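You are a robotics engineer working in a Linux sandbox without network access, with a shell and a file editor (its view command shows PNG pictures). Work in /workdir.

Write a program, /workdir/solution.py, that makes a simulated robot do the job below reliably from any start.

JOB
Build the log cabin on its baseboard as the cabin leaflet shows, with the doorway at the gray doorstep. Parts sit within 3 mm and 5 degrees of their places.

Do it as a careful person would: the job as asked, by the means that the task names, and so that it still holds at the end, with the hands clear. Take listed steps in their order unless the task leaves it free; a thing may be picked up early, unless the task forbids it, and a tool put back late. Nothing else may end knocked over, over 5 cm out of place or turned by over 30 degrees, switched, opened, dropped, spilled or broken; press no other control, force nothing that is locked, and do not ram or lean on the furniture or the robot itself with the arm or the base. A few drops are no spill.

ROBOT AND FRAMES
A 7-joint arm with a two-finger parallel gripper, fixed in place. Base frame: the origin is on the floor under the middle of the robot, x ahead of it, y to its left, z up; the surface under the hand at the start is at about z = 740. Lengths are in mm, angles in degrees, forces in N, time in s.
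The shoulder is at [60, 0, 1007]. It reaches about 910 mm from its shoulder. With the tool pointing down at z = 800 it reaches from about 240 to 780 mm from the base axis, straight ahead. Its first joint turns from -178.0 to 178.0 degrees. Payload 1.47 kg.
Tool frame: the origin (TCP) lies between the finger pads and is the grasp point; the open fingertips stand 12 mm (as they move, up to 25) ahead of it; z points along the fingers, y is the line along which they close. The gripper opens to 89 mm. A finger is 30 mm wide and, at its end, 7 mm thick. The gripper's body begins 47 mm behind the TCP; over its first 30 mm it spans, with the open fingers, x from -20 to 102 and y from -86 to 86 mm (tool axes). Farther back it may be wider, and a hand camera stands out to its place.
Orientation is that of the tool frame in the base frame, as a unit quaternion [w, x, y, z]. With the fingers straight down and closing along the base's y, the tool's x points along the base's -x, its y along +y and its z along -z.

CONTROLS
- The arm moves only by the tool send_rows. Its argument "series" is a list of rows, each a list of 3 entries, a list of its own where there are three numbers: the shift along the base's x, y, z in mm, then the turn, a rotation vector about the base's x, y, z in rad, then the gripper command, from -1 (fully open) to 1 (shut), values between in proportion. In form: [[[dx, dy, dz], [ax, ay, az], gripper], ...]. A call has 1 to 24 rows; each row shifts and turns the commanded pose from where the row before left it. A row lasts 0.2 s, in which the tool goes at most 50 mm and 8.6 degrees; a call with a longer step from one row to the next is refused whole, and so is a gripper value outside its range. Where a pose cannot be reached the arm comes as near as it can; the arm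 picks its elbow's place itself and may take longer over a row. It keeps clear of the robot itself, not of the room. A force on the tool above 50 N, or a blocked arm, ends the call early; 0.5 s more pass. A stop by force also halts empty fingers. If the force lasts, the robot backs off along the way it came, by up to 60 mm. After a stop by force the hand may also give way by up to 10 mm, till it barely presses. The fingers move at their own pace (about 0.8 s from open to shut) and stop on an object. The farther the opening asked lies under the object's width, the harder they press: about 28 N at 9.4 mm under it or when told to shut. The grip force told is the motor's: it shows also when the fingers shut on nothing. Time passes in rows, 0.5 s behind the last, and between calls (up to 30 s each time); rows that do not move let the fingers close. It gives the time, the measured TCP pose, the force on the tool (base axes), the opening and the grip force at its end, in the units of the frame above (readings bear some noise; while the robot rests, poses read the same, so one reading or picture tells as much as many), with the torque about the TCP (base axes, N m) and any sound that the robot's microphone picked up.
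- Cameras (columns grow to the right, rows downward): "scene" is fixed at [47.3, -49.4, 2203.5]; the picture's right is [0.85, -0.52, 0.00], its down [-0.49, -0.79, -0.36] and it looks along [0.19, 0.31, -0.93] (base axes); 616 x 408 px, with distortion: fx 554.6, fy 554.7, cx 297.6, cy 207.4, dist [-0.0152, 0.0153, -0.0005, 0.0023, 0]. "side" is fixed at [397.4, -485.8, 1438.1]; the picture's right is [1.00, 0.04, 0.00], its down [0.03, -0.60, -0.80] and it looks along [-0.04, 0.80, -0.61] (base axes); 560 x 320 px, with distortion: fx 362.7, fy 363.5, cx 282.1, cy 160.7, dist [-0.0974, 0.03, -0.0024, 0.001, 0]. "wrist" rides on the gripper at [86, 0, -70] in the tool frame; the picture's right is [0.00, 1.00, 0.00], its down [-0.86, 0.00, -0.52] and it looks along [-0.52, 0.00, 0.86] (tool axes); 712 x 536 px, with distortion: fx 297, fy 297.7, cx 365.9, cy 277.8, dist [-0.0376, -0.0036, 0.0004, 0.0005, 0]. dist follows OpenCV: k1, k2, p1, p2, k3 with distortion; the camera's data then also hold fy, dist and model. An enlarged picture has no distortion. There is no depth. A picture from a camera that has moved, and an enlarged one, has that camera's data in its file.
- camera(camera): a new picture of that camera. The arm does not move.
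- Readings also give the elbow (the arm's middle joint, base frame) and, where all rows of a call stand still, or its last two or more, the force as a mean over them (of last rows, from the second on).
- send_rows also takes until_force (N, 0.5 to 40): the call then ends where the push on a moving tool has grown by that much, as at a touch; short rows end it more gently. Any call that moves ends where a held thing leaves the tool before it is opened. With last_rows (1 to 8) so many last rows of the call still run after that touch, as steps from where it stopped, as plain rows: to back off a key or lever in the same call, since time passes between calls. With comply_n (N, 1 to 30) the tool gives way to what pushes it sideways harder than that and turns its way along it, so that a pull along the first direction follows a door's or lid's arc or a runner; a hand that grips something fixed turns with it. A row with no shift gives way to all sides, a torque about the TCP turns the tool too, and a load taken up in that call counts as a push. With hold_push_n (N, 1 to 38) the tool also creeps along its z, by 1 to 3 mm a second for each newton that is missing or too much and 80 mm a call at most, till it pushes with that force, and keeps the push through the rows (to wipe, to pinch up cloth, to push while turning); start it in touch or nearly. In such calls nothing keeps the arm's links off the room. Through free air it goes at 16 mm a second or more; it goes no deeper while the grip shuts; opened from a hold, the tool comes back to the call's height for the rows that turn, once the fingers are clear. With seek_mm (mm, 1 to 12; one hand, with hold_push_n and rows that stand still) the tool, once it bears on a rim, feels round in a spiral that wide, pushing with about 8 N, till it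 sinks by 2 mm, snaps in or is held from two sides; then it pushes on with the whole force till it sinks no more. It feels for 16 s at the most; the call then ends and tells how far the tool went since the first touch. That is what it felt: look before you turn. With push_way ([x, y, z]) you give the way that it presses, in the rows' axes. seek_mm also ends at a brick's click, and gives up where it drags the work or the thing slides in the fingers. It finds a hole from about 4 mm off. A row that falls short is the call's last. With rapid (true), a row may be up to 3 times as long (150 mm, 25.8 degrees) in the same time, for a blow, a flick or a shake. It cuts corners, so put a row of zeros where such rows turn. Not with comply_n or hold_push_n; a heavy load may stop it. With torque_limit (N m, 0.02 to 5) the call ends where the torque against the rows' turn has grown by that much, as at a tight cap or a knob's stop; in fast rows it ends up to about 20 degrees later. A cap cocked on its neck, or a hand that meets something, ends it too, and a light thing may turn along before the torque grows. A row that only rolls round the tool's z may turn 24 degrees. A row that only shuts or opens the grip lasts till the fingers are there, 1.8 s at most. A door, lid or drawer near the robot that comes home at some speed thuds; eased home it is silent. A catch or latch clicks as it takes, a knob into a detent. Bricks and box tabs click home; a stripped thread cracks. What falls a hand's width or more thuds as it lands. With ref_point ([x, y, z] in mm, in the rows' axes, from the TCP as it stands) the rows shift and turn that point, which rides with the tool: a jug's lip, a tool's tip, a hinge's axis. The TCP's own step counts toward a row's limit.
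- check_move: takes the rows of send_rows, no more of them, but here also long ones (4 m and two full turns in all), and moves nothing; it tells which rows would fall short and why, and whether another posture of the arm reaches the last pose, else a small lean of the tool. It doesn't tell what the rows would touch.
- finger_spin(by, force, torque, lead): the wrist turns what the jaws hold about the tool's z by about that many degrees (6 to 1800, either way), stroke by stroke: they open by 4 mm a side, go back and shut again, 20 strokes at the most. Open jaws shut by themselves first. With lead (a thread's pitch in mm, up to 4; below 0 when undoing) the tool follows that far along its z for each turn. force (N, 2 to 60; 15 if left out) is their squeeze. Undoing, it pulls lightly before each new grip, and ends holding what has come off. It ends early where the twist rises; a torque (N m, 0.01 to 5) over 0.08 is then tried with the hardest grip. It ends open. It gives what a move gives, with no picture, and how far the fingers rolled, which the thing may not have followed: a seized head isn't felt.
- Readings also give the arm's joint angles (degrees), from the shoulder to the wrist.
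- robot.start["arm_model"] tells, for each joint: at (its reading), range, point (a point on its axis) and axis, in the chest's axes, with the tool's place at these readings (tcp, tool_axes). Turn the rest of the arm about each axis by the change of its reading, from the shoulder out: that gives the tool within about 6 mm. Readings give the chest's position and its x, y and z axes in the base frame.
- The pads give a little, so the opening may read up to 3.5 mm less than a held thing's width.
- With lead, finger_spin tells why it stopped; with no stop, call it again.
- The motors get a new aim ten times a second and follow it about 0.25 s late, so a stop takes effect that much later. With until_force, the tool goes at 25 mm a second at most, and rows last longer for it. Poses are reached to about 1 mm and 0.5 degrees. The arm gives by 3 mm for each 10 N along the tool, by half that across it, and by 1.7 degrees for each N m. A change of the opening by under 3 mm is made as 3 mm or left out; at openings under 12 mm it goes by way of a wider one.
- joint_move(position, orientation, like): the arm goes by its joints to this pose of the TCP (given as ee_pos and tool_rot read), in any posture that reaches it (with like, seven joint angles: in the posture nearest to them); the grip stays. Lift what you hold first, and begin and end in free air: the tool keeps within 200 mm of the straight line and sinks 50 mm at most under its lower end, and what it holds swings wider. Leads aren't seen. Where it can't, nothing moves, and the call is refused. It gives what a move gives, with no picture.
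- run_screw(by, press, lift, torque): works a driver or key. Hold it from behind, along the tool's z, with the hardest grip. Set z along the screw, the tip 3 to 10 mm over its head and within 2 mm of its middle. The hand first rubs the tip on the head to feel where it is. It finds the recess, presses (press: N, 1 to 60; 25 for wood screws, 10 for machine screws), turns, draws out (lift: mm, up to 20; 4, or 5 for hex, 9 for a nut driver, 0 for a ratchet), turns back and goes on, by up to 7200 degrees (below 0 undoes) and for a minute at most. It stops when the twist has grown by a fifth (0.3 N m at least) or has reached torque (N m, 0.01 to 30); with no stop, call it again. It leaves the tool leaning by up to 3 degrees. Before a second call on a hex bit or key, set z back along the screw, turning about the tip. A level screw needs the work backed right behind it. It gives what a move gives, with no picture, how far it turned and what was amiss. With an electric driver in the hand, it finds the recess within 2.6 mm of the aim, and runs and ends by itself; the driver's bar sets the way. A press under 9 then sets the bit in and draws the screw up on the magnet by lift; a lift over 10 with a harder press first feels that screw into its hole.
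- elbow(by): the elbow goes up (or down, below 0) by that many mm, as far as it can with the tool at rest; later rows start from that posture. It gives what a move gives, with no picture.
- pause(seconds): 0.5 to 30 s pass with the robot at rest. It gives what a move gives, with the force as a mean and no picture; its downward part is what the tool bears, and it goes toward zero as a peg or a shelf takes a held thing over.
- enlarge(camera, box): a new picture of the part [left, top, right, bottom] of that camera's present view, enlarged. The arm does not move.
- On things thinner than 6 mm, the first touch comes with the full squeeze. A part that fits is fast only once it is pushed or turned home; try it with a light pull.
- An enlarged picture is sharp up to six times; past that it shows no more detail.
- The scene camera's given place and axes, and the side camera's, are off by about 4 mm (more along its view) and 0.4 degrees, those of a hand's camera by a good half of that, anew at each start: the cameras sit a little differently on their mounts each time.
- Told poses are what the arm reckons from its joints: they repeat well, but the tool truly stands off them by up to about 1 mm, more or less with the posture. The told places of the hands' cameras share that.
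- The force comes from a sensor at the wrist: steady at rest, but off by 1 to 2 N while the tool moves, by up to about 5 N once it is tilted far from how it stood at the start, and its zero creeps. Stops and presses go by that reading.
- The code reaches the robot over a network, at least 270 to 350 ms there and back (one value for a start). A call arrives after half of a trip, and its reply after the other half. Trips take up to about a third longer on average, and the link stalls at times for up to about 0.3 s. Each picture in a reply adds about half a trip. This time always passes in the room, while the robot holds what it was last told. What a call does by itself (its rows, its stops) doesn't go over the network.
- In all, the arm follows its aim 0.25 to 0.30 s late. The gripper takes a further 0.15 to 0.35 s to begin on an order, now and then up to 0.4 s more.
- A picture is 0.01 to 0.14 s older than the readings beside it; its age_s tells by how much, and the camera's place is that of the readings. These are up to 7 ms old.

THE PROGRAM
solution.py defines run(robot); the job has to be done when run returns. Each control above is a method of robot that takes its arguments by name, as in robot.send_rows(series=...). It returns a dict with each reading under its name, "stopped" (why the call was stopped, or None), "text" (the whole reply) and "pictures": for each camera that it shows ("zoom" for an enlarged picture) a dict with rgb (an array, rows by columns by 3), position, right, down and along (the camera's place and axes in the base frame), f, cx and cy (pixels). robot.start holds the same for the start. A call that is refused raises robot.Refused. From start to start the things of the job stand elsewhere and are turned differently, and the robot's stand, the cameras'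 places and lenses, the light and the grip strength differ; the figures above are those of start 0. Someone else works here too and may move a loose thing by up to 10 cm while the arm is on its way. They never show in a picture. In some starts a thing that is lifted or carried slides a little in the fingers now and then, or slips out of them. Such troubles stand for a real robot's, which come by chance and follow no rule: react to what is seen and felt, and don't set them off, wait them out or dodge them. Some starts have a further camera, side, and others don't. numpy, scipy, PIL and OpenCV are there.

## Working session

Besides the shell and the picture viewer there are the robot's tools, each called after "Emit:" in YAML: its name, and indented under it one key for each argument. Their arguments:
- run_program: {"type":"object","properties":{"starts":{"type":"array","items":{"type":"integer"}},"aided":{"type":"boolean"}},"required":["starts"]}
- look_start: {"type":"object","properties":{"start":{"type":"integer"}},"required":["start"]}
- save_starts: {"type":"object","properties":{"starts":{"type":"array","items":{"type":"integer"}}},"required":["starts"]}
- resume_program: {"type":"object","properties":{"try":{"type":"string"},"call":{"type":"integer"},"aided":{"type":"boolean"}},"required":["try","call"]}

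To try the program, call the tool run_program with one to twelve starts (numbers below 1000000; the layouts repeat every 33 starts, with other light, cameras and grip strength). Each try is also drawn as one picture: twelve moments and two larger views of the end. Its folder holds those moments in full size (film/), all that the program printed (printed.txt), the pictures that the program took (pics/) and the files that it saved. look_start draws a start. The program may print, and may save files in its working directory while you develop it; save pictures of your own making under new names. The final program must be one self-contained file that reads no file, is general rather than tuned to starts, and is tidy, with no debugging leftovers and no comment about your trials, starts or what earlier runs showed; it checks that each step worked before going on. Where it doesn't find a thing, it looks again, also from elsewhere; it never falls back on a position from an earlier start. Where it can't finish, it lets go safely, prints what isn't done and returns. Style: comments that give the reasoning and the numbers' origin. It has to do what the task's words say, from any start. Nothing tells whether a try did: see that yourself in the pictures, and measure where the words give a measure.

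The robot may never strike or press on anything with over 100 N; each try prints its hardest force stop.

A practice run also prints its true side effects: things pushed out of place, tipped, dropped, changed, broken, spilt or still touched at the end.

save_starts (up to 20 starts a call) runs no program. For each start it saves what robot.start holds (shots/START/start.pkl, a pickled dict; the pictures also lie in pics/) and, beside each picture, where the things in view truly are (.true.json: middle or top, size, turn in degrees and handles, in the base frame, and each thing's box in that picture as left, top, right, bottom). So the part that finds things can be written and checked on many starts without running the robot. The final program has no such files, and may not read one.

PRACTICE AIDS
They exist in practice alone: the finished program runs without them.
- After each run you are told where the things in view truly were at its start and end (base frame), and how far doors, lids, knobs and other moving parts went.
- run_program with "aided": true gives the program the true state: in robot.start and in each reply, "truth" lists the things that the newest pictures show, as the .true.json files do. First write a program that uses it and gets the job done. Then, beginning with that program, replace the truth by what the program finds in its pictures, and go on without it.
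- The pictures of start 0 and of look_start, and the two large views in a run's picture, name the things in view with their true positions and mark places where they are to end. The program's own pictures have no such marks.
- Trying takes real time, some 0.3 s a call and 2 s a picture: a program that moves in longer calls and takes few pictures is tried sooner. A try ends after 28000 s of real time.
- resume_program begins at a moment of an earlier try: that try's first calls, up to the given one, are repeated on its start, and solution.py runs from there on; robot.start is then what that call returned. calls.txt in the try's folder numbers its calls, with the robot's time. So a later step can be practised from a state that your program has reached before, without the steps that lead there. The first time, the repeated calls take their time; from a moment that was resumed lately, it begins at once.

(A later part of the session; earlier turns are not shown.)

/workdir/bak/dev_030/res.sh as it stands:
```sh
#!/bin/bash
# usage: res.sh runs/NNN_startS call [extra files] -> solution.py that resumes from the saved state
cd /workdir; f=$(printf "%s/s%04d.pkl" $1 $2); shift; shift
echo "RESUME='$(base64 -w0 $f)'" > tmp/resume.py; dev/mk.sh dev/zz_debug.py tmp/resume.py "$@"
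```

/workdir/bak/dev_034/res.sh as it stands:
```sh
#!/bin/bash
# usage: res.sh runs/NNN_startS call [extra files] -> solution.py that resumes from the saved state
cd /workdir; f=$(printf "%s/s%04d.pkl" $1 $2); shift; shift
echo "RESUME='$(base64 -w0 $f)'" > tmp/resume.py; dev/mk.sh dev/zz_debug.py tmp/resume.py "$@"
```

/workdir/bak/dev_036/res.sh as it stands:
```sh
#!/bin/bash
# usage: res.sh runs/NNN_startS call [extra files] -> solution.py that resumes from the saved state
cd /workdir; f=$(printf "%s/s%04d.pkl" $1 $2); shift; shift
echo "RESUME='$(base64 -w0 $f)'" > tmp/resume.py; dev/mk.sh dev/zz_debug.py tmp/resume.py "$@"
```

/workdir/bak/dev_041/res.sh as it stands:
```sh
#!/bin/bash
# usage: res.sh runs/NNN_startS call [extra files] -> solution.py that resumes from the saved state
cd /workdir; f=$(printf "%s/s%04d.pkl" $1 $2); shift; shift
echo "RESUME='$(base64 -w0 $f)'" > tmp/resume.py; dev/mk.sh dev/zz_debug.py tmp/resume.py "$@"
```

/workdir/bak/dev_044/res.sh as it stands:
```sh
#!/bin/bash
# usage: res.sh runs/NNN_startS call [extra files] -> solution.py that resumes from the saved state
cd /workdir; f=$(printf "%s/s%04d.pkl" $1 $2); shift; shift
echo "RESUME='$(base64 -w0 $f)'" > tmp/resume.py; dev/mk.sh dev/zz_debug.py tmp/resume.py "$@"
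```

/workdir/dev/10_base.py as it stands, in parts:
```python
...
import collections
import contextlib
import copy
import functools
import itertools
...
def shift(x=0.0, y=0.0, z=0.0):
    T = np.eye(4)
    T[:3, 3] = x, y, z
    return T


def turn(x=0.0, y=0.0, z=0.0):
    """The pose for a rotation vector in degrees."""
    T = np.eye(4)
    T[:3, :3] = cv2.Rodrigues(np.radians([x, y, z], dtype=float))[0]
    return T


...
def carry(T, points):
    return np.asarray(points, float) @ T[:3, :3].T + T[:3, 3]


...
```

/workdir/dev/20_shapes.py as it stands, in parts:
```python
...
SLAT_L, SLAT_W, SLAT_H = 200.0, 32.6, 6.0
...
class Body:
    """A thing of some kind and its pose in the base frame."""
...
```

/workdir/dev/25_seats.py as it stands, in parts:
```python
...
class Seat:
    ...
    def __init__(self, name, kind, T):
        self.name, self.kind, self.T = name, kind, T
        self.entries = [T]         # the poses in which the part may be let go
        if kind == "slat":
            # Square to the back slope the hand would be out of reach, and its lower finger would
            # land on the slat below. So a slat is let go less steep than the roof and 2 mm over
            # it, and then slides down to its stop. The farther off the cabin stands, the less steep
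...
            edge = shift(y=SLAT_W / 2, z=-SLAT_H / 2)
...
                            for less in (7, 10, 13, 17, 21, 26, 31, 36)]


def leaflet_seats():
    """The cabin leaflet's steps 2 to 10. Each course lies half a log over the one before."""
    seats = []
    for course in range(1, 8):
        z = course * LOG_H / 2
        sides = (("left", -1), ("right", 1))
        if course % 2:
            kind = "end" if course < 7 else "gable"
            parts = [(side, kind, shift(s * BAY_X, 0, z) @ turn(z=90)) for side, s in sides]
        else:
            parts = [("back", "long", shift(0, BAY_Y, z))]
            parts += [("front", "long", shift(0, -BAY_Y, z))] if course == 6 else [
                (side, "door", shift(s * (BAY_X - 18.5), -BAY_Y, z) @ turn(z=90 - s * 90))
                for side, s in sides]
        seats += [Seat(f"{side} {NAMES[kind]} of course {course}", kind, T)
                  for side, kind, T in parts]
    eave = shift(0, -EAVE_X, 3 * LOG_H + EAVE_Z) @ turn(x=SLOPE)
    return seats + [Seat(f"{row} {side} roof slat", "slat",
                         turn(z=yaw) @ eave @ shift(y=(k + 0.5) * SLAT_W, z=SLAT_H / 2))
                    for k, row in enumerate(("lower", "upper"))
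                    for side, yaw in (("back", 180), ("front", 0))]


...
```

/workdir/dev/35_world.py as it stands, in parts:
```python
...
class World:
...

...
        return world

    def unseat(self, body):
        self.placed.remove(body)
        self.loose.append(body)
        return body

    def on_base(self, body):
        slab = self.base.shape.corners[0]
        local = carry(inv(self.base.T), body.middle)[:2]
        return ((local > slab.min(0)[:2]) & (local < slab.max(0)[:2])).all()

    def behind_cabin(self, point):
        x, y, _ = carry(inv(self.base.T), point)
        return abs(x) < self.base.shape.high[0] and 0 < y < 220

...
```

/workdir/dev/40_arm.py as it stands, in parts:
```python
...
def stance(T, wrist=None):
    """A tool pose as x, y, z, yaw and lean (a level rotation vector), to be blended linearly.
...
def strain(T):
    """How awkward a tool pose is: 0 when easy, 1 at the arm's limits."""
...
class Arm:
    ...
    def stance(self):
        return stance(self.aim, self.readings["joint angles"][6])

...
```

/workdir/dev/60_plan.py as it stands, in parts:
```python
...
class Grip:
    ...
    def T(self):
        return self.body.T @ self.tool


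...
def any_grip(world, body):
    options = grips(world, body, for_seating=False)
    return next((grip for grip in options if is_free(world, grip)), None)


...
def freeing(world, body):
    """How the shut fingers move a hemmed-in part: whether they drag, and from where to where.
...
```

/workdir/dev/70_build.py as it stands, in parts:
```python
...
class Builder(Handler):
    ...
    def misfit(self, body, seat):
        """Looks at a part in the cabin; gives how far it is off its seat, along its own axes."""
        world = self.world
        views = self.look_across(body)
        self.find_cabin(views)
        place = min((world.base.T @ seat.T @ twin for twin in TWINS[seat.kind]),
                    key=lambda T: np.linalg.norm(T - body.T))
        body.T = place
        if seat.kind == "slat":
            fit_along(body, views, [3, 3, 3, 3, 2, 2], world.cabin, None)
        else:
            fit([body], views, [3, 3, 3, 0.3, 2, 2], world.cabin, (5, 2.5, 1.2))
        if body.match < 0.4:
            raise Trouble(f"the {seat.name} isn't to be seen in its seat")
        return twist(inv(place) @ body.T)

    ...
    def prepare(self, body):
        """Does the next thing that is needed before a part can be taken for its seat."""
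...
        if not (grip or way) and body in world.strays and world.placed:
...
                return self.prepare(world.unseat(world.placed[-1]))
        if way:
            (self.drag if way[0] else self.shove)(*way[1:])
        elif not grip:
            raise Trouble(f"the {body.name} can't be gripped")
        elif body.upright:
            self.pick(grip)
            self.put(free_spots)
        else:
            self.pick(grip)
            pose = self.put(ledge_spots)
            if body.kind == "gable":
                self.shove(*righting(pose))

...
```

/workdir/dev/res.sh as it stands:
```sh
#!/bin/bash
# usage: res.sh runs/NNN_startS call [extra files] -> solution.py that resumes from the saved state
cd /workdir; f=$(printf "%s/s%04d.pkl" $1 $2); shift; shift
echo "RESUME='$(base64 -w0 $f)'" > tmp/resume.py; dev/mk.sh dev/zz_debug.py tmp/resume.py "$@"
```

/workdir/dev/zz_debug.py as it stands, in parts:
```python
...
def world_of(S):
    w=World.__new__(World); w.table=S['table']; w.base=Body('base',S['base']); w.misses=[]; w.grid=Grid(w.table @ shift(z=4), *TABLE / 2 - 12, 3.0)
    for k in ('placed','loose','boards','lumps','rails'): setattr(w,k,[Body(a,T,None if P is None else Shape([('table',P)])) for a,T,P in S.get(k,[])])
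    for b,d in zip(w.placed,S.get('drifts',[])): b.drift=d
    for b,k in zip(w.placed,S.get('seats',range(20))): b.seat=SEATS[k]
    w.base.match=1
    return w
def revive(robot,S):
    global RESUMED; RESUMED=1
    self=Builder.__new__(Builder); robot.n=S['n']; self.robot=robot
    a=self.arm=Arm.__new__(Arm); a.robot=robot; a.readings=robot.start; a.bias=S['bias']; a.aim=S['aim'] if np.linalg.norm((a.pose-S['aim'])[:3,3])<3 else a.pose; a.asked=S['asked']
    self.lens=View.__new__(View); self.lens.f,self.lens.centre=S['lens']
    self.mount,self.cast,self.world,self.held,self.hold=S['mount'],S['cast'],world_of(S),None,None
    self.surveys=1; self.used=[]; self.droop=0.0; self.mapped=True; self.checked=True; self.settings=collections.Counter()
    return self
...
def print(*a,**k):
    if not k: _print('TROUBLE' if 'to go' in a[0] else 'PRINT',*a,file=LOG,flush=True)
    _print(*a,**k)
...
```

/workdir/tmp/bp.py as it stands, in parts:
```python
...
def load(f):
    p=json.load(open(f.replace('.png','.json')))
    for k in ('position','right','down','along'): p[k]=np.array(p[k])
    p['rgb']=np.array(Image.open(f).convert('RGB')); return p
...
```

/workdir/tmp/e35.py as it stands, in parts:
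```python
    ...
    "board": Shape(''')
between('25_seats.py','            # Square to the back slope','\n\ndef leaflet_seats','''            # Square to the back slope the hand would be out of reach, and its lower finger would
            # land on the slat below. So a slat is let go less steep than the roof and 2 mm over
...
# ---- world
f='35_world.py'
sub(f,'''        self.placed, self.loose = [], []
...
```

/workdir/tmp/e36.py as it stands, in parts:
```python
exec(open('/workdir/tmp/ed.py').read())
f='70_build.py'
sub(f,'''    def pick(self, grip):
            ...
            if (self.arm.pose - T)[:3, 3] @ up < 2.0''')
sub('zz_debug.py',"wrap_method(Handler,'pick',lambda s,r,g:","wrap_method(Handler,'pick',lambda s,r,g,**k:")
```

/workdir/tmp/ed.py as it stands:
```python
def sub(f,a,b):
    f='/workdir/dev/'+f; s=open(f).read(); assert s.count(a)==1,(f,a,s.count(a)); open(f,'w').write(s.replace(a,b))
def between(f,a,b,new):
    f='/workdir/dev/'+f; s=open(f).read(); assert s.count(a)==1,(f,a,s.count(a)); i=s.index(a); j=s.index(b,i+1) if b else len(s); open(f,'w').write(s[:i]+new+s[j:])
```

```bash
cd /workdir; python3 - <<'E'
exec(open('/workdir/tmp/ed.py').read())
between('25_seats.py','''            # it, and then slides down''','''def leaflet_seats''','''            # it, and then slides down to its stop. The farther off the cabin stands, the less steep
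            # it has to be, and the farther up: as it tips onto the slope, its lower edge drifts
            # by a third of a millimetre for each degree, and must not come down on top of the stop.
            edge = shift(y=SLAT_W / 2, z=-SLAT_H / 2)
            self.entries = [T @ shift(0, 2 + less / 3, 2.0) @ edge @ turn(x=-less) @ inv(edge)
                            for less in (7, 10, 13, 17, 21, 26, 31, 36)]


''')
sub('10_base.py','import contextlib\n','import contextlib\nimport copy\n')
sub('35_world.py','''    def unseat(self, body):''','''    def tightened(self):
        """The same with the lumps 15 mm farther back, which uses up what they have to spare."""
        world = copy.copy(self)
        world.lumps = [Body("lump", lump.T @ shift(y=15), lump.shape) for lump in self.lumps]
        return world

    def unseat(self, body):''')
sub('70_build.py','''        world = self.world
        grip = any_grip(world, body)
        way = None if grip else freeing(world, body)
        if not (grip or way) and body in world.strays and world.placed:
            # It has fallen where the walls shut it in, so the newest part comes off again.
            return self.prepare(world.unseat(world.placed[-1]))
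''','''        world, tight = self.world, self.world.tightened()
        grip = any_grip(world, body) or any_grip(tight, body)
        way = None if grip else freeing(tight, body)
        if not (grip or way) and body in world.strays and world.placed:
            # If it has fallen where the walls shut it in, the newest part comes off again.
            tight.placed = []
            if world.on_base(body) or any_grip(tight, body):
                return self.prepare(world.unseat(world.placed[-1]))
''')
sub('zz_debug.py','self.surveys=1; self.used=[];','self.surveys=1; self.used=[]; self.droop=0.0;')
E
sed -n 10,30p dev/25_seats.py; awk 'length>100{print FILENAME": "FNR}' dev/[0-9]*.py; cat tmp/ed.py; cat > tmp/t63.py <<'E'
exec(open('/workdir/dev/load.py').read())
for f in ('runs/044_start80/s0687.pkl','runs/044_start80/s0784.pkl','runs/045_start77/k1272.pkl'):
    w=world_of(f)
    if '045' in f: w.placed=world_of('runs/045_start77/k0851.pkl').placed
    b=[b for b in w.loose if b.kind=='slat' and w.behind_cabin(b.middle)][0]; b.match=.7
    t=time.time(); g=any_grip(w.tightened(),b); print(f,len(w.placed),g and (stance(g.T),strain(g.T),g.opening),time.time()-t)
    y0=carry(inv(w.base.T),b.middle)[1]; T0=b.T
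    for y in range(94,140,4):
        b.T=shift(*(y-y0)*w.base.T[:3,1])@T0
        g=any_grip(w.tightened(),b); fr=None if g else freeing(w.tightened(),b)
        print('   ',y,'grip' if g else fr and ('drag' if fr[0] else 'push',(w.base.T[:3,:3].T@(fr[2]-fr[1])[:3,3]).round()),flush=True)
E
timeout 560 python3 tmp/t63.py
```

```text
class Seat:
    """A part's place in the cabin, as a pose in the baseboard's frame."""

    def __init__(self, name, kind, T):
        self.name, self.kind, self.T = name, kind, T
        self.entries = [T]         # the poses in which the part may be let go
        if kind == "slat":
            # Square to the back slope the hand would be out of reach, and its lower finger would
            # land on the slat below. So a slat is let go less steep than the roof and 2 mm over
            # it, and then slides down to its stop. The farther off the cabin stands, the less steep
            # it has to be, and the farther up: as it tips onto the slope, its lower edge drifts
            # by a third of a millimetre for each degree, and must not come down on top of the stop.
            edge = shift(y=SLAT_W / 2, z=-SLAT_H / 2)
            self.entries = [T @ shift(0, 2 + less / 3, 2.0) @ edge @ turn(x=-less) @ inv(edge)
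                            for less in (7, 10, 13, 17, 21, 26, 31, 36)]


def leaflet_seats():
    """The cabin leaflet's steps 2 to 10. Each course lies half a log over the one before."""
    seats = []
    for course in range(1, 8):
def sub(f,a,b):
    f='/workdir/dev/'+f; s=open(f).read(); assert s.count(a)==1,(f,a,s.count(a)); open(f,'w').write(s.replace(a,b))
def between(f,a,b,new):
    f='/workdir/dev/'+f; s=open(f).read(); assert s.count(a)==1,(f,a,s.count(a)); i=s.index(a); j=s.index(b,i+1) if b else len(s); open(f,'w').write(s[:i]+new+s[j:])
runs/044_start80/s0687.pkl 16 (array([494.52, 560.61, 766.06, 139.18,  -0.  ,  -0.  ]), np.float64(0.833143168738865), np.float64(44.60000000000001)) 0.011989355087280273
    94 None
    98 ('drag', array([-0., 20.,  0.]))
    102 ('drag', array([-0., 20.,  0.]))
    106 ('drag', array([-0., 10.,  0.]))
    110 ('drag', array([-0., 10.,  0.]))
    114 grip
    118 grip
    122 grip
    126 grip
    130 ('drag', array([  0., -10.,  -0.]))
    134 ('drag', array([  0., -10.,  -0.]))
    138 ('drag', array([  0., -20.,  -0.]))
runs/044_start80/s0784.pkl 19 None 0.7512788772583008
    94 None
    98 None
    102 None
    106 None
    110 None
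    114 ('drag', array([140.,   1.,   0.]))
    118 ('drag', array([140.,   1.,   0.]))
    122 None
    126 None
    130 None
    134 None
    138 None
runs/045_start77/k1272.pkl 16 (array([565.81, 123.71, 766.56, -89.36,   0.  ,  -0.  ]), 0.0, np.float64(38.60000000000001)) 0.03903770446777344
    94 ('drag', array([ 1., 20., -0.]))
    98 ('drag', array([59., 13., -0.]))
    102 ('drag', array([-19.,   6.,  -0.]))
    106 ('drag', array([ 0., 10., -0.]))
    110 grip
    114 grip
    118 ('drag', array([20., -3.,  0.]))
    122 ('drag', array([-45.,  -3.,  -0.]))
    126 ('drag', array([ -0., -10.,   0.]))
    130 ('drag', array([ -1., -20.,   0.]))
    134 ('drag', array([ -1., -20.,   0.]))
    138 ('drag', array([-38., -24.,   0.]))
```

```bash
cd /workdir; dev/res.sh runs/044_start80 687
```

```text
(no output)
```

Emit:
resume_program:
  try: "044_start80"
  call: 687

```text
start 80: the program ran to its end; ended at 1498 s after 182 calls; force stops 0; side effects: none; picture: runs/047_start80/film.png
truly, at the start (base frame, mm): cabin baseboard middle [419.0, 456.0, 755.0], turned -41.0 degrees; end wall log middle [49.0, 606.0, 759.0], turned -45.0 degrees; end wall log middle [153.0, 503.0, 759.0], turned -45.0 degrees; doorway log middle [290.0, 593.0, 759.0], turned -102.0 degrees; doorway log middle [355.0, 654.0, 759.0], turned 45.0 degrees; long wall log middle [168.0, 679.0, 759.0], turned -45.0 degrees; end wall log middle [81.0, 638.0, 759.0], turned -45.0 degrees; end wall log middle [185.0, 535.0, 759.0], turned -45.0 degrees; doorway log middle [667.0, 89.0, 759.0], turned -176.0 degrees; doorway log middle [732.0, 210.0, 759.0], turned -115.0 degrees; long wall log middle [200.0, 710.0, 759.0], turned -45.0 degrees; end wall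 log middle [113.0, 670.0, 759.0], turned -45.0 degrees; end wall log middle [206.0, 583.0, 759.0], turned 136.0 degrees; long wall log middle [231.0, 742.0, 759.0], turned -45.0 degrees; long wall log middle [263.0, 774.0, 759.0], turned -45.0 degrees; cabin gable middle [630.0, 325.0, 775.0], turned -43.0 degrees
truly, at the end (base frame, mm): cabin baseboard middle [419.0, 455.0, 755.0], turned -41.0 degrees; end wall log middle [482.0, 411.0, 790.0], turned -131.0 degrees; end wall log middle [367.0, 512.0, 771.0], turned -131.0 degrees; doorway log middle [443.0, 394.0, 780.0], turned 139.0 degrees; doorway log middle [443.0, 395.0, 800.0], turned 139.0 degrees; long wall log middle [449.0, 490.0, 780.0], turned 139.0 degrees; end wall log middle [367.0, 512.0, 809.0], turned -131.0 degrees; end wall log middle [482.0, 412.0, 771.0], turned -131.0 degrees; doorway log middle [356.0, 470.0, 780.0], turned -40.0 degrees; doorway log middle [356.0, 470.0, 800.0], turned -41.0 degrees; long wall log middle [449.0, 490.0, 800.0], turned 139.0 degrees; end wall log middle [482.0, 411.0, 809.0], turned -131.0 degrees; end wall log middle [367.0, 511.0, 790.0], turned 49.0 degrees; long wall log middle [450.0, 490.0, 819.0], turned 139.0 degrees; long wall log middle [399.0, 433.0, 819.0], turned -41.0 degrees; cabin gable middle [367.0, 511.0, 845.0], turned 49.0 degrees
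```

```bash
cd /workdir; cut -c1-200 runs/047_start80/log.txt; cp runs/045_start77/k0851.pkl runs/045_start77/s0851.pkl; dev/res.sh runs/045_start77 851
```

```text
687 fetch lower back roof slat
693  examine slat [503.6 552.  743. ] yaw 139.2 pitch 0.0 roll -0.0 m 0.74
702  pick slat [504.  551.7 743. ] yaw 139.2 pitch 0.0 roll -0.0 m 0.71 hold [-42.   0.  24.] lean 0 open 38.6 -> 32.9
706  line_up dhold [0.06, 0.13, 0.01, -0.0, -0.01, 0.05] m 0.50 dbase [-0.2, 0.47, -0.19] m 0.74
   h 0.9 False
718 == lower back roof slat off 0.91 [-2.6  0.7  0.3  1.5  0.2  0.2] m 0.75 t 1239
726  shove [545.7 413.2 867.9] [539.2 418.9 867.9]
733 == lower back roof slat off 0.25 [-0.4  0.1 -0.2  1.2  0.1  0.2] m 0.75 t 1266
733 fetch lower front roof slat
739  examine slat [525.8 192.8 760. ] yaw 137.1 pitch 0.0 roll -0.0 m 0.57
748  pick slat [525.8 193.4 760. ] yaw 137.0 pitch 0.0 roll -0.0 m 0.75 hold [-12.   0.  23.] lean 0 open 44.6 -> 32.9
752  line_up dhold [-0.77, 0.03, -0.05, -0.0, 0.0, 0.07] m 0.76 dbase [0.43, 0.42, -0.01] m 0.62
   h 1.2 False
765 == lower front roof slat off 0.54 [ 1.6 -0.2  0.1  1.4  0.1  0.1] m 0.78 t 1324
773  shove [485.2 345.6 868.1] [479.5 350.6 868.1]
781 == lower front roof slat off 0.38 [ 1.1 -0.   0.3  1.4  0.1  0.1] m 0.79 t 1353
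781 fetch upper back roof slat
787  examine slat [564.5 234.5 760. ] yaw 137.1 pitch 0.0 roll -0.0 m 0.56
796  pick slat [565.1 234.6 760. ] yaw 136.9 pitch 0.0 roll -0.0 m 0.74 hold [-12.   0.  23.] lean 0 open 44.6 -> 32.9
799  line_up dhold [-0.33, 0.04, -0.27, -0.0, 0.44, 0.06] m 0.71 dbase [-0.47, 0.3, -0.06] m 0.75
   h -0.9 False
811 == upper back roof slat off 0.41 [-0.3  1.2  0.2 -1.1  0.1  0.1] m 0.73 t 1405
811 fetch upper front roof slat
817  examine slat [603.4 276.2 760. ] yaw 137.1 pitch -0.0 roll -0.0 m 0.57
826  pick slat [603.6 276.3 760. ] yaw 137.3 pitch -0.0 roll -0.0 m 0.73 hold [-12.   0.  23.] lean 0 open 44.6 -> 32.9
830  line_up dhold [-0.14, 0.09, -0.22, -0.0, 0.36, 0.07] m 0.76 dbase [0.46, -0.23, 0.05] m 0.74
   h -0.0 False
842 == upper front roof slat off 0.30 [-0.   0.3  0.8 -1.   0.1  0.2] m 0.72 t 1461
842 fetch nothing
849 == lower back roof slat off 0.36 [-0.4 -0.8  0.6  0.4  0.1  0.2] m 0.60 t 1471
855 == lower front roof slat off 0.38 [ 1.1 -0.1 -0.1  0.8  0.1  0.2] m 0.81 t 1479
862 == upper back roof slat off 0.30 [-0.4  0.  -0.6 -1.5 -0.1  0.3] m 0.66 t 1488
868 == upper front roof slat off 0.30 [0.  0.2 0.1 1.5 0.2 0.1] m 0.73 t 1496
undone []
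END
```

Emit:
resume_program:
  try: "045_start77"
  call: 851

```text
start 77: the program ran to its end; ended at 1981 s after 286 calls; force stops 0; side effects: none; picture: runs/048_start77/film.png
truly, at the start (base frame, mm): cabin baseboard middle [444.0, 115.0, 755.0], turned -87.0 degrees; end wall log middle [253.0, 485.0, 759.0], turned 83.0 degrees; end wall log middle [265.0, 352.0, 759.0], turned -90.0 degrees; doorway log middle [467.0, 263.0, 750.0], turned -2.0 degrees; doorway log middle [515.0, 315.0, 759.0], turned 0.0 degrees; long wall log middle [400.0, 465.0, 759.0], turned -90.0 degrees; end wall log middle [310.0, 498.0, 759.0], turned -90.0 degrees; end wall log middle [310.0, 352.0, 759.0], turned -90.0 degrees; doorway log middle [220.0, -342.0, 747.0], turned 118.0 degrees; doorway log middle [364.0, -334.0, 750.0], turned 2.0 degrees; long wall log middle [445.0, 465.0, 759.0], turned -90.0 degrees; end wall log middle [355.0, 498.0, 759.0], turned -90.0 degrees; end wall log middle [355.0, 352.0, 759.0], turned -90.0 degrees; long wall log middle [490.0, 465.0, 759.0], turned -90.0 degrees; long wall log middle [553.0, 536.0, 759.0], turned -69.0 degrees; cabin gable middle [491.0, -129.0, 775.0], turned -90.0 degrees
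truly, at the end (base frame, mm): cabin baseboard middle [444.0, 115.0, 755.0], turned -87.0 degrees; end wall log middle [456.0, 40.0, 790.0], turned 3.0 degrees; end wall log middle [448.0, 192.0, 771.0], turned -177.0 degrees; doorway log middle [417.0, 56.0, 780.0], turned 93.0 degrees; doorway log middle [411.0, 171.0, 800.0], turned -86.0 degrees; long wall log middle [490.0, 117.0, 780.0], turned 93.0 degrees; end wall log middle [448.0, 192.0, 809.0], turned -177.0 degrees; end wall log middle [456.0, 40.0, 771.0], turned -177.0 degrees; doorway log middle [417.0, 57.0, 800.0], turned 93.0 degrees; doorway log middle [411.0, 171.0, 780.0], turned -87.0 degrees; long wall log middle [490.0, 118.0, 800.0], turned 93.0 degrees; end wall log middle [455.0, 40.0, 809.0], turned -177.0 degrees; end wall log middle [449.0, 192.0, 790.0], turned -177.0 degrees; long wall log middle [489.0, 118.0, 819.0], turned 93.0 degrees; long wall log middle [413.0, 114.0, 819.0], turned 93.0 degrees; cabin gable middle [447.0, 191.0, 845.0], turned 3.0 degrees
With 4 parts to go: the roof slat isn't where it was seen.
With 4 parts to go: stopped in row 8: the force on the tool changed by as much as was asked; the commanded pose now lies on the row's line, as far along as the tool got.
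With 4 parts to go: stopped in row 9: the force on the tool changed by as much as was asked; the commanded pose now lies on the row's line, as far along as the tool got.
```

```bash
cd /workdir; cut -c1-200 runs/048_start77/log.txt; dev/res.sh runs/044_start70 563
```

```text
851 fetch lower back roof slat
TROUBLE With 4 parts to go: the roof slat isn't where it was seen.
858 fetch lower back roof slat
865  examine slat [565.9 135.4 743.5] yaw 90.6 pitch -0.0 roll -0.0 m 0.71
TROUBLE With 4 parts to go: stopped in row 8: the force on the tool changed by as much as was asked; the commanded pose now lies on the row's line, as far along as the tool got.
874  stock: missing {} surplus {}
911  stock done: missing {} surplus {} []
911 fetch lower back roof slat
918  examine slat [565.8 135.4 743.5] yaw 90.7 pitch -0.0 roll -0.0 m 0.71
TROUBLE With 4 parts to go: stopped in row 9: the force on the tool changed by as much as was asked; the commanded pose now lies on the row's line, as far along as the tool got.
928  stock: missing {} surplus {}
964  stock done: missing {} surplus {} []
964 fetch lower back roof slat
970  examine slat [566.  135.6 743.5] yaw 90.7 pitch -0.0 roll -0.0 m 0.71
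979  pick slat [566.3 135.9 743.5] yaw 90.6 pitch -0.0 roll -0.0 m 0.73 hold [-22.   0.  23.] lean 0 open 38.6 -> 32.8
987  put slat [ 439.8 -299.   752.5] yaw 0.2 pitch 0.1 roll 0.0 m 0.73
987 fetch lower back roof slat
993  examine slat [ 518.9 -138.4  752.5] yaw 90.4 pitch 0.0 roll -0.0 m 0.77
1003  pick slat [ 519.7 -139.1  752.5] yaw 90.3 pitch 0.0 roll -0.0 m 0.75 hold [-12.   0.  23.] lean 0 open 44.6 -> 32.8
1006  line_up dhold [-0.01, -0.25, -0.13, 0.01, 0.1, -0.11] m 0.76 dbase [-0.22, 0.68, -0.17] m 0.66
   h 0.3 False
1018 == lower back roof slat off 0.30 [ 0.7  0.5 -0.   1.4  0.2  0.4] m 0.77 t 1785
1018 fetch lower front roof slat
1024  examine slat [377.1 361.6 752.5] yaw 0.5 pitch -0.0 roll -0.0 m 0.78
1034  pick slat [376.8 361.6 752.5] yaw 0.7 pitch -0.0 roll -0.0 m 0.76 hold [-12.   0.  23.] lean 0 open 44.6 -> 32.8
1037  line_up dhold [1.15, -0.28, -0.11, 0.0, 0.12, 0.08] m 0.71 dbase [0.34, -0.43, 0.12] m 0.63
   h 0.0 False
1049 == lower front roof slat off 0.25 [-0.3 -0.1  0.   1.1  0.3  0.4] m 0.75 t 1838
1049 fetch upper back roof slat
1055  examine slat [438.1 300.9 752.5] yaw 0.3 pitch -0.0 roll -0.0 m 0.71
1065  pick slat [437.9 301.1 752.5] yaw 0.6 pitch -0.0 roll -0.0 m 0.74 hold [-12.   0.  23.] lean 0 open 44.6 -> 33.1
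1068  line_up dhold [0.8, -0.58, -0.05, 0.01, 0.16, -0.08] m 0.76 dbase [0.36, 0.0, 0.09] m 0.75
   h 0.1 False
1080 == upper back roof slat off 0.46 [ 0.  -0.6  1.3 -0.6  0.1  0.4] m 0.68 t 1891
1080 fetch upper front roof slat
1086  examine slat [ 439.  -298.5  752.5] yaw 0.3 pitch 0.0 roll 0.0 m 0.79
1096  pick slat [ 438.5 -298.6  752.5] yaw 0.2 pitch 0.0 roll 0.0 m 0.75 hold [-12.   0.  23.] lean 0 open 44.6 -> 32.8
1099  line_up dhold [1.22, -0.15, -0.27, 0.0, 0.36, -0.11] m 0.72 dbase [0.47, 0.76, 0.01] m 0.76
   h 0.3 False
1112 == upper front roof slat off 0.37 [ 0.2 -0.7  0.1 -1.8  0.3  0.3] m 0.69 t 1946
1112 fetch nothing
1118 == lower back roof slat off 0.39 [ 0.7  0.5 -0.3  1.9  0.2  0.3] m 0.78 t 1955
1124 == lower front roof slat off 0.47 [-0.3 -0.3  0.2  2.3  0.4  0.3] m 0.76 t 1963
1130 == upper back roof slat off 0.62 [ 0.1 -0.8  1.6 -0.7  0.1  0.4] m 0.60 t 1971
1136 == upper front roof slat off 0.31 [ 0.2 -0.6  0.3 -1.5  0.3  0.3] m 0.71 t 1979
undone []
END
```

Emit:
resume_program:
  try: "044_start70"
  call: 563

```text
start 70: the program ran to its end; ended at 1574 s after 352 calls; force stops 0; side effects: none; picture: runs/049_start70/film.png
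truly, at the start (base frame, mm): cabin baseboard middle [473.0, -29.0, 755.0], turned -89.0 degrees; end wall log middle [309.0, 331.0, 759.0], turned -88.0 degrees; end wall log middle [314.0, 185.0, 759.0], turned -88.0 degrees; doorway log middle [465.0, 153.0, 759.0], turned 2.0 degrees; doorway log middle [565.0, 156.0, 759.0], turned 2.0 degrees; long wall log middle [447.0, 379.0, 759.0], turned -87.0 degrees; end wall log middle [354.0, 332.0, 759.0], turned -88.0 degrees; end wall log middle [346.0, 188.0, 759.0], turned 94.0 degrees; doorway log middle [391.0, -458.0, 759.0], turned -130.0 degrees; doorway log middle [525.0, -457.0, 759.0], turned -134.0 degrees; long wall log middle [490.0, 304.0, 759.0], turned -88.0 degrees; end wall log middle [414.0, 370.0, 759.0], turned -83.0 degrees; end wall log middle [404.0, 188.0, 759.0], turned -88.0 degrees; long wall log middle [535.0, 305.0, 759.0], turned -88.0 degrees; long wall log middle [580.0, 307.0, 759.0], turned -88.0 degrees; cabin gable middle [551.0, -278.0, 775.0], turned -93.0 degrees
truly, at the end (base frame, mm): cabin baseboard middle [473.0, -29.0, 755.0], turned -89.0 degrees; end wall log middle [482.0, -104.0, 790.0], turned -180.0 degrees; end wall log middle [481.0, 47.0, 771.0], turned -180.0 degrees; doorway log middle [443.0, 29.0, 780.0], turned -89.0 degrees; doorway log middle [444.0, -86.0, 780.0], turned 91.0 degrees; long wall log middle [519.0, -28.0, 800.0], turned 91.0 degrees; end wall log middle [481.0, 47.0, 809.0], turned -180.0 degrees; end wall log middle [483.0, -105.0, 771.0], turned 1.0 degrees; doorway log middle [443.0, 28.0, 800.0], turned -90.0 degrees; doorway log middle [444.0, -86.0, 800.0], turned 89.0 degrees; long wall log middle [520.0, -28.0, 780.0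], turned 91.0 degrees; end wall log middle [482.0, -105.0, 809.0], turned -180.0 degrees; end wall log middle [481.0, 47.0, 790.0], turned -179.0 degrees; long wall log middle [519.0, -28.0, 819.0], turned 91.0 degrees; long wall log middle [443.0, -29.0, 819.0], turned 90.0 degrees; cabin gable middle [481.0, 47.0, 845.0], turned 1.0 degrees
With 6 parts to go: the gable has slid in the fingers.
With 6 parts to go: the gable isn't where it was seen.
With 3 parts to go: stopped in row 5: the held thing left the tool; the commanded pose is now the measured one.
```

```bash
cd /workdir; cut -c1-200 runs/049_start70/log.txt | head -60
```

```text
563 fetch left gable of course 7
570  examine gable [ 550.  -278.4  775. ] yaw 86.5 pitch -0.0 roll -0.0 m 0.61
579  pick gable [ 549.9 -278.2  775. ] yaw 86.5 pitch 0.0 roll -0.0 m 0.72 hold [-0.  -0.  28.2] lean 0 open 26.4 -> 14.4
582  line_up dhold [1.84, -1.66, 0.57, -0.0, -1.03, -0.57] m 0.35 dbase [0.36, -0.47, 0.02] m 0.60
TROUBLE With 6 parts to go: the gable has slid in the fingers.
589  put gable [505.8 170.9 809.1] yaw -179.6 pitch -0.0 roll -0.1 m 0.35
589 fetch left gable of course 7
TROUBLE With 6 parts to go: the gable isn't where it was seen.
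596  stock: missing {} surplus {}
631  stock done: missing {} surplus {} []
631 fetch left gable of course 7
638  examine gable [506.9 169.3 775. ] yaw -0.3 pitch 0.0 roll 0.0 m 0.75
647  pick gable [506.7 169.1 775. ] yaw -0.3 pitch 0.0 roll 0.0 m 0.62 hold [ 0.  -0.  28.2] lean 0 open 26.4 -> 14.4
650  line_up dhold [-0.14, 0.25, -0.18, 0.0, 0.33, 0.08] m 0.56 dbase [0.54, -0.47, 0.03] m 0.62
   h -0.0 True
663 == left gable of course 7 off 0.13 [ 0.2 -0.2  0.3  0.1  0.2 -0.1] m 0.61 t 1142
663 fetch right gable of course 7
671  examine gable [ 589.8 -380.9  775. ] yaw 86.5 pitch 0.0 roll -0.0 m 0.65
681  pick gable [ 589.6 -380.8  775. ] yaw 86.4 pitch 0.0 roll -0.0 m 0.74 hold [-0.  -0.  28.2] lean 0 open 26.4 -> 14.4
685  line_up dhold [0.28, 0.23, -0.36, 0.02, 0.35, 0.01] m 0.64 dbase [-0.22, -0.32, -0.04] m 0.58
   h 0.0 True
698 == right gable of course 7 off 0.28 [-0.8 -0.2 -0.   0.   0.1  0.2] m 0.61 t 1200
698 fetch lower back roof slat
705  examine slat [ 326.8 -279.6  760.4] yaw 86.5 pitch -0.0 roll -0.0 m 0.54
   unwind 710 [5.0, 20.5, -65.4, 84.8, 18.3, 86.5, -12.3] [-46.3, 10.6, -1.7, 85.4, 0.5, 84.0, -0.3] clock: 1221.3
ee_pos: [416.8, -392.0, 1080.3]
tool_rot: [-0.
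718  pick slat [ 326.4 -280.   760.4] yaw 86.2 pitch -0.0 roll -0.0 m 0.73 hold [-12.   0.  23.] lean 0 open 52.6 -> 33.1
721  line_up dhold [-0.63, 0.29, 0.0, -0.01, -0.13, 0.14] m 0.75 dbase [-0.07, -0.06, -0.13] m 0.60
   h 0.6 False
733 == lower back roof slat off 0.29 [-0.1  0.7  0.2  1.4 -0.2 -0.2] m 0.76 t 1263
733 fetch lower front roof slat
740  examine slat [ 383.7 -283.1  760.4] yaw 86.5 pitch -0.0 roll -0.0 m 0.55
   ! 750 send_rows stopped in row 5: the held thing left the tool; the commanded pose is now the measured one [-0.2, 1.0, 0.7]
   SLIP at [ 382.5 -295.3  830.4] t 1290.7 since grip 3.3 opening 0.0
TROUBLE With 3 parts to go: stopped in row 5: the held thing left the tool; the commanded pose is now the measured one.
751  stock: missing {'slat': 1} surplus {}
786  stock done: missing {} surplus {} []
786 fetch lower front roof slat
792 == lower back roof slat off 0.30 [ 0.   0.7  0.2  1.5 -0.1 -0.2] m 0.77 t 1358
792 fetch lower front roof slat
799  examine slat [ 370.2 -282.2  760.4] yaw 81.5 pitch -0.0 roll -0.0 m 0.55
   unwind 804 [17.5, 29.3, -79.2, 83.8, 28.8, 90.3, -19.1] [-38.8, 10.8, -2.5, 85.0, 0.5, 84.5, -0.3] clock: 1384.6
ee_pos: [460.5, -347.2, 1080.6]
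tool_rot: [-0.
813  pick slat [ 369.7 -281.7  760.4] yaw 81.4 pitch -0.0 roll -0.0 m 0.76 hold [-12.   0.  23.] lean 0 open 44.6 -> 32.9
816  line_up dhold [-0.47, 0.13, 0.01, -0.0, -0.12, -0.04] m 0.73 dbase [-0.19, -0.0, 0.07] m 0.60
   h 0.7 False
828 == lower front roof slat off 0.29 [ 0.4  0.4  0.3  1.5 -0.2 -0.1] m 0.73 t 1432
828 fetch upper back roof slat
834  examine slat [ 440.5 -286.5  760.4] yaw 86.5 pitch -0.0 roll -0.0 m 0.58
844  pick slat [ 440.1 -286.8  760.4] yaw 86.6 pitch -0.0 roll -0.0 m 0.74 hold [-12.   0.  23.] lean 0 open 44.6 -> 32.9
847  line_up dhold [0.2, 0.49, -0.09, -0.01, 0.23, 0.01] m 0.76 dbase [-0.23, -0.02, 0.01] m 0.76
   h 1.1 False
859 == upper back roof slat off 0.41 [ 0.3 -0.7  1.   2.  -0.1 -0.2] m 0.63 t 1486
859 fetch upper front roof slat
866  examine slat [ 497.2 -290.1  760.4] yaw 86.5 pitch 0.0 roll -0.0 m 0.55
875  pick slat [ 496.9 -290.4  760.4] yaw 86.8 pitch 0.0 roll -0.0 m 0.73 hold [-12.   0.  23.] lean 0 open 44.6 -> 32.9
878  line_up dhold [0.2, 0.11, -0.15, -0.0, 0.24, 0.04] m 0.74 dbase [-0.49, 1.07, 0.04] m 0.77
   h 0.1 False
```

```bash
cd /workdir && ls dev && cat dev/mk.sh && wc -l dev/[0-9]*.py && dev/mk.sh dev/zz_debug.py && python3 -m py_compile solution.py && echo ok
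```

```text
10_base.py
20_shapes.py
25_seats.py
30_vision.py
35_world.py
40_arm.py
50_scout.py
60_plan.py
70_build.py
dbg.py
e1.py
e2.py
e3.py
e4.py
e5.py
e6.py
e7.py
load.py
mk.sh
res.sh
xlib.py
zz_debug.py
#!/bin/bash
# usage: mk.sh [extra files] -> solution.py
cd /workdir && cat dev/[0-9][0-9]_*.py "$@" > solution.py
    87 dev/10_base.py
   210 dev/20_shapes.py
    51 dev/25_seats.py
   249 dev/30_vision.py
   533 dev/35_world.py
   180 dev/40_arm.py
   254 dev/50_scout.py
   280 dev/60_plan.py
   388 dev/70_build.py
  2232 total
ok
```

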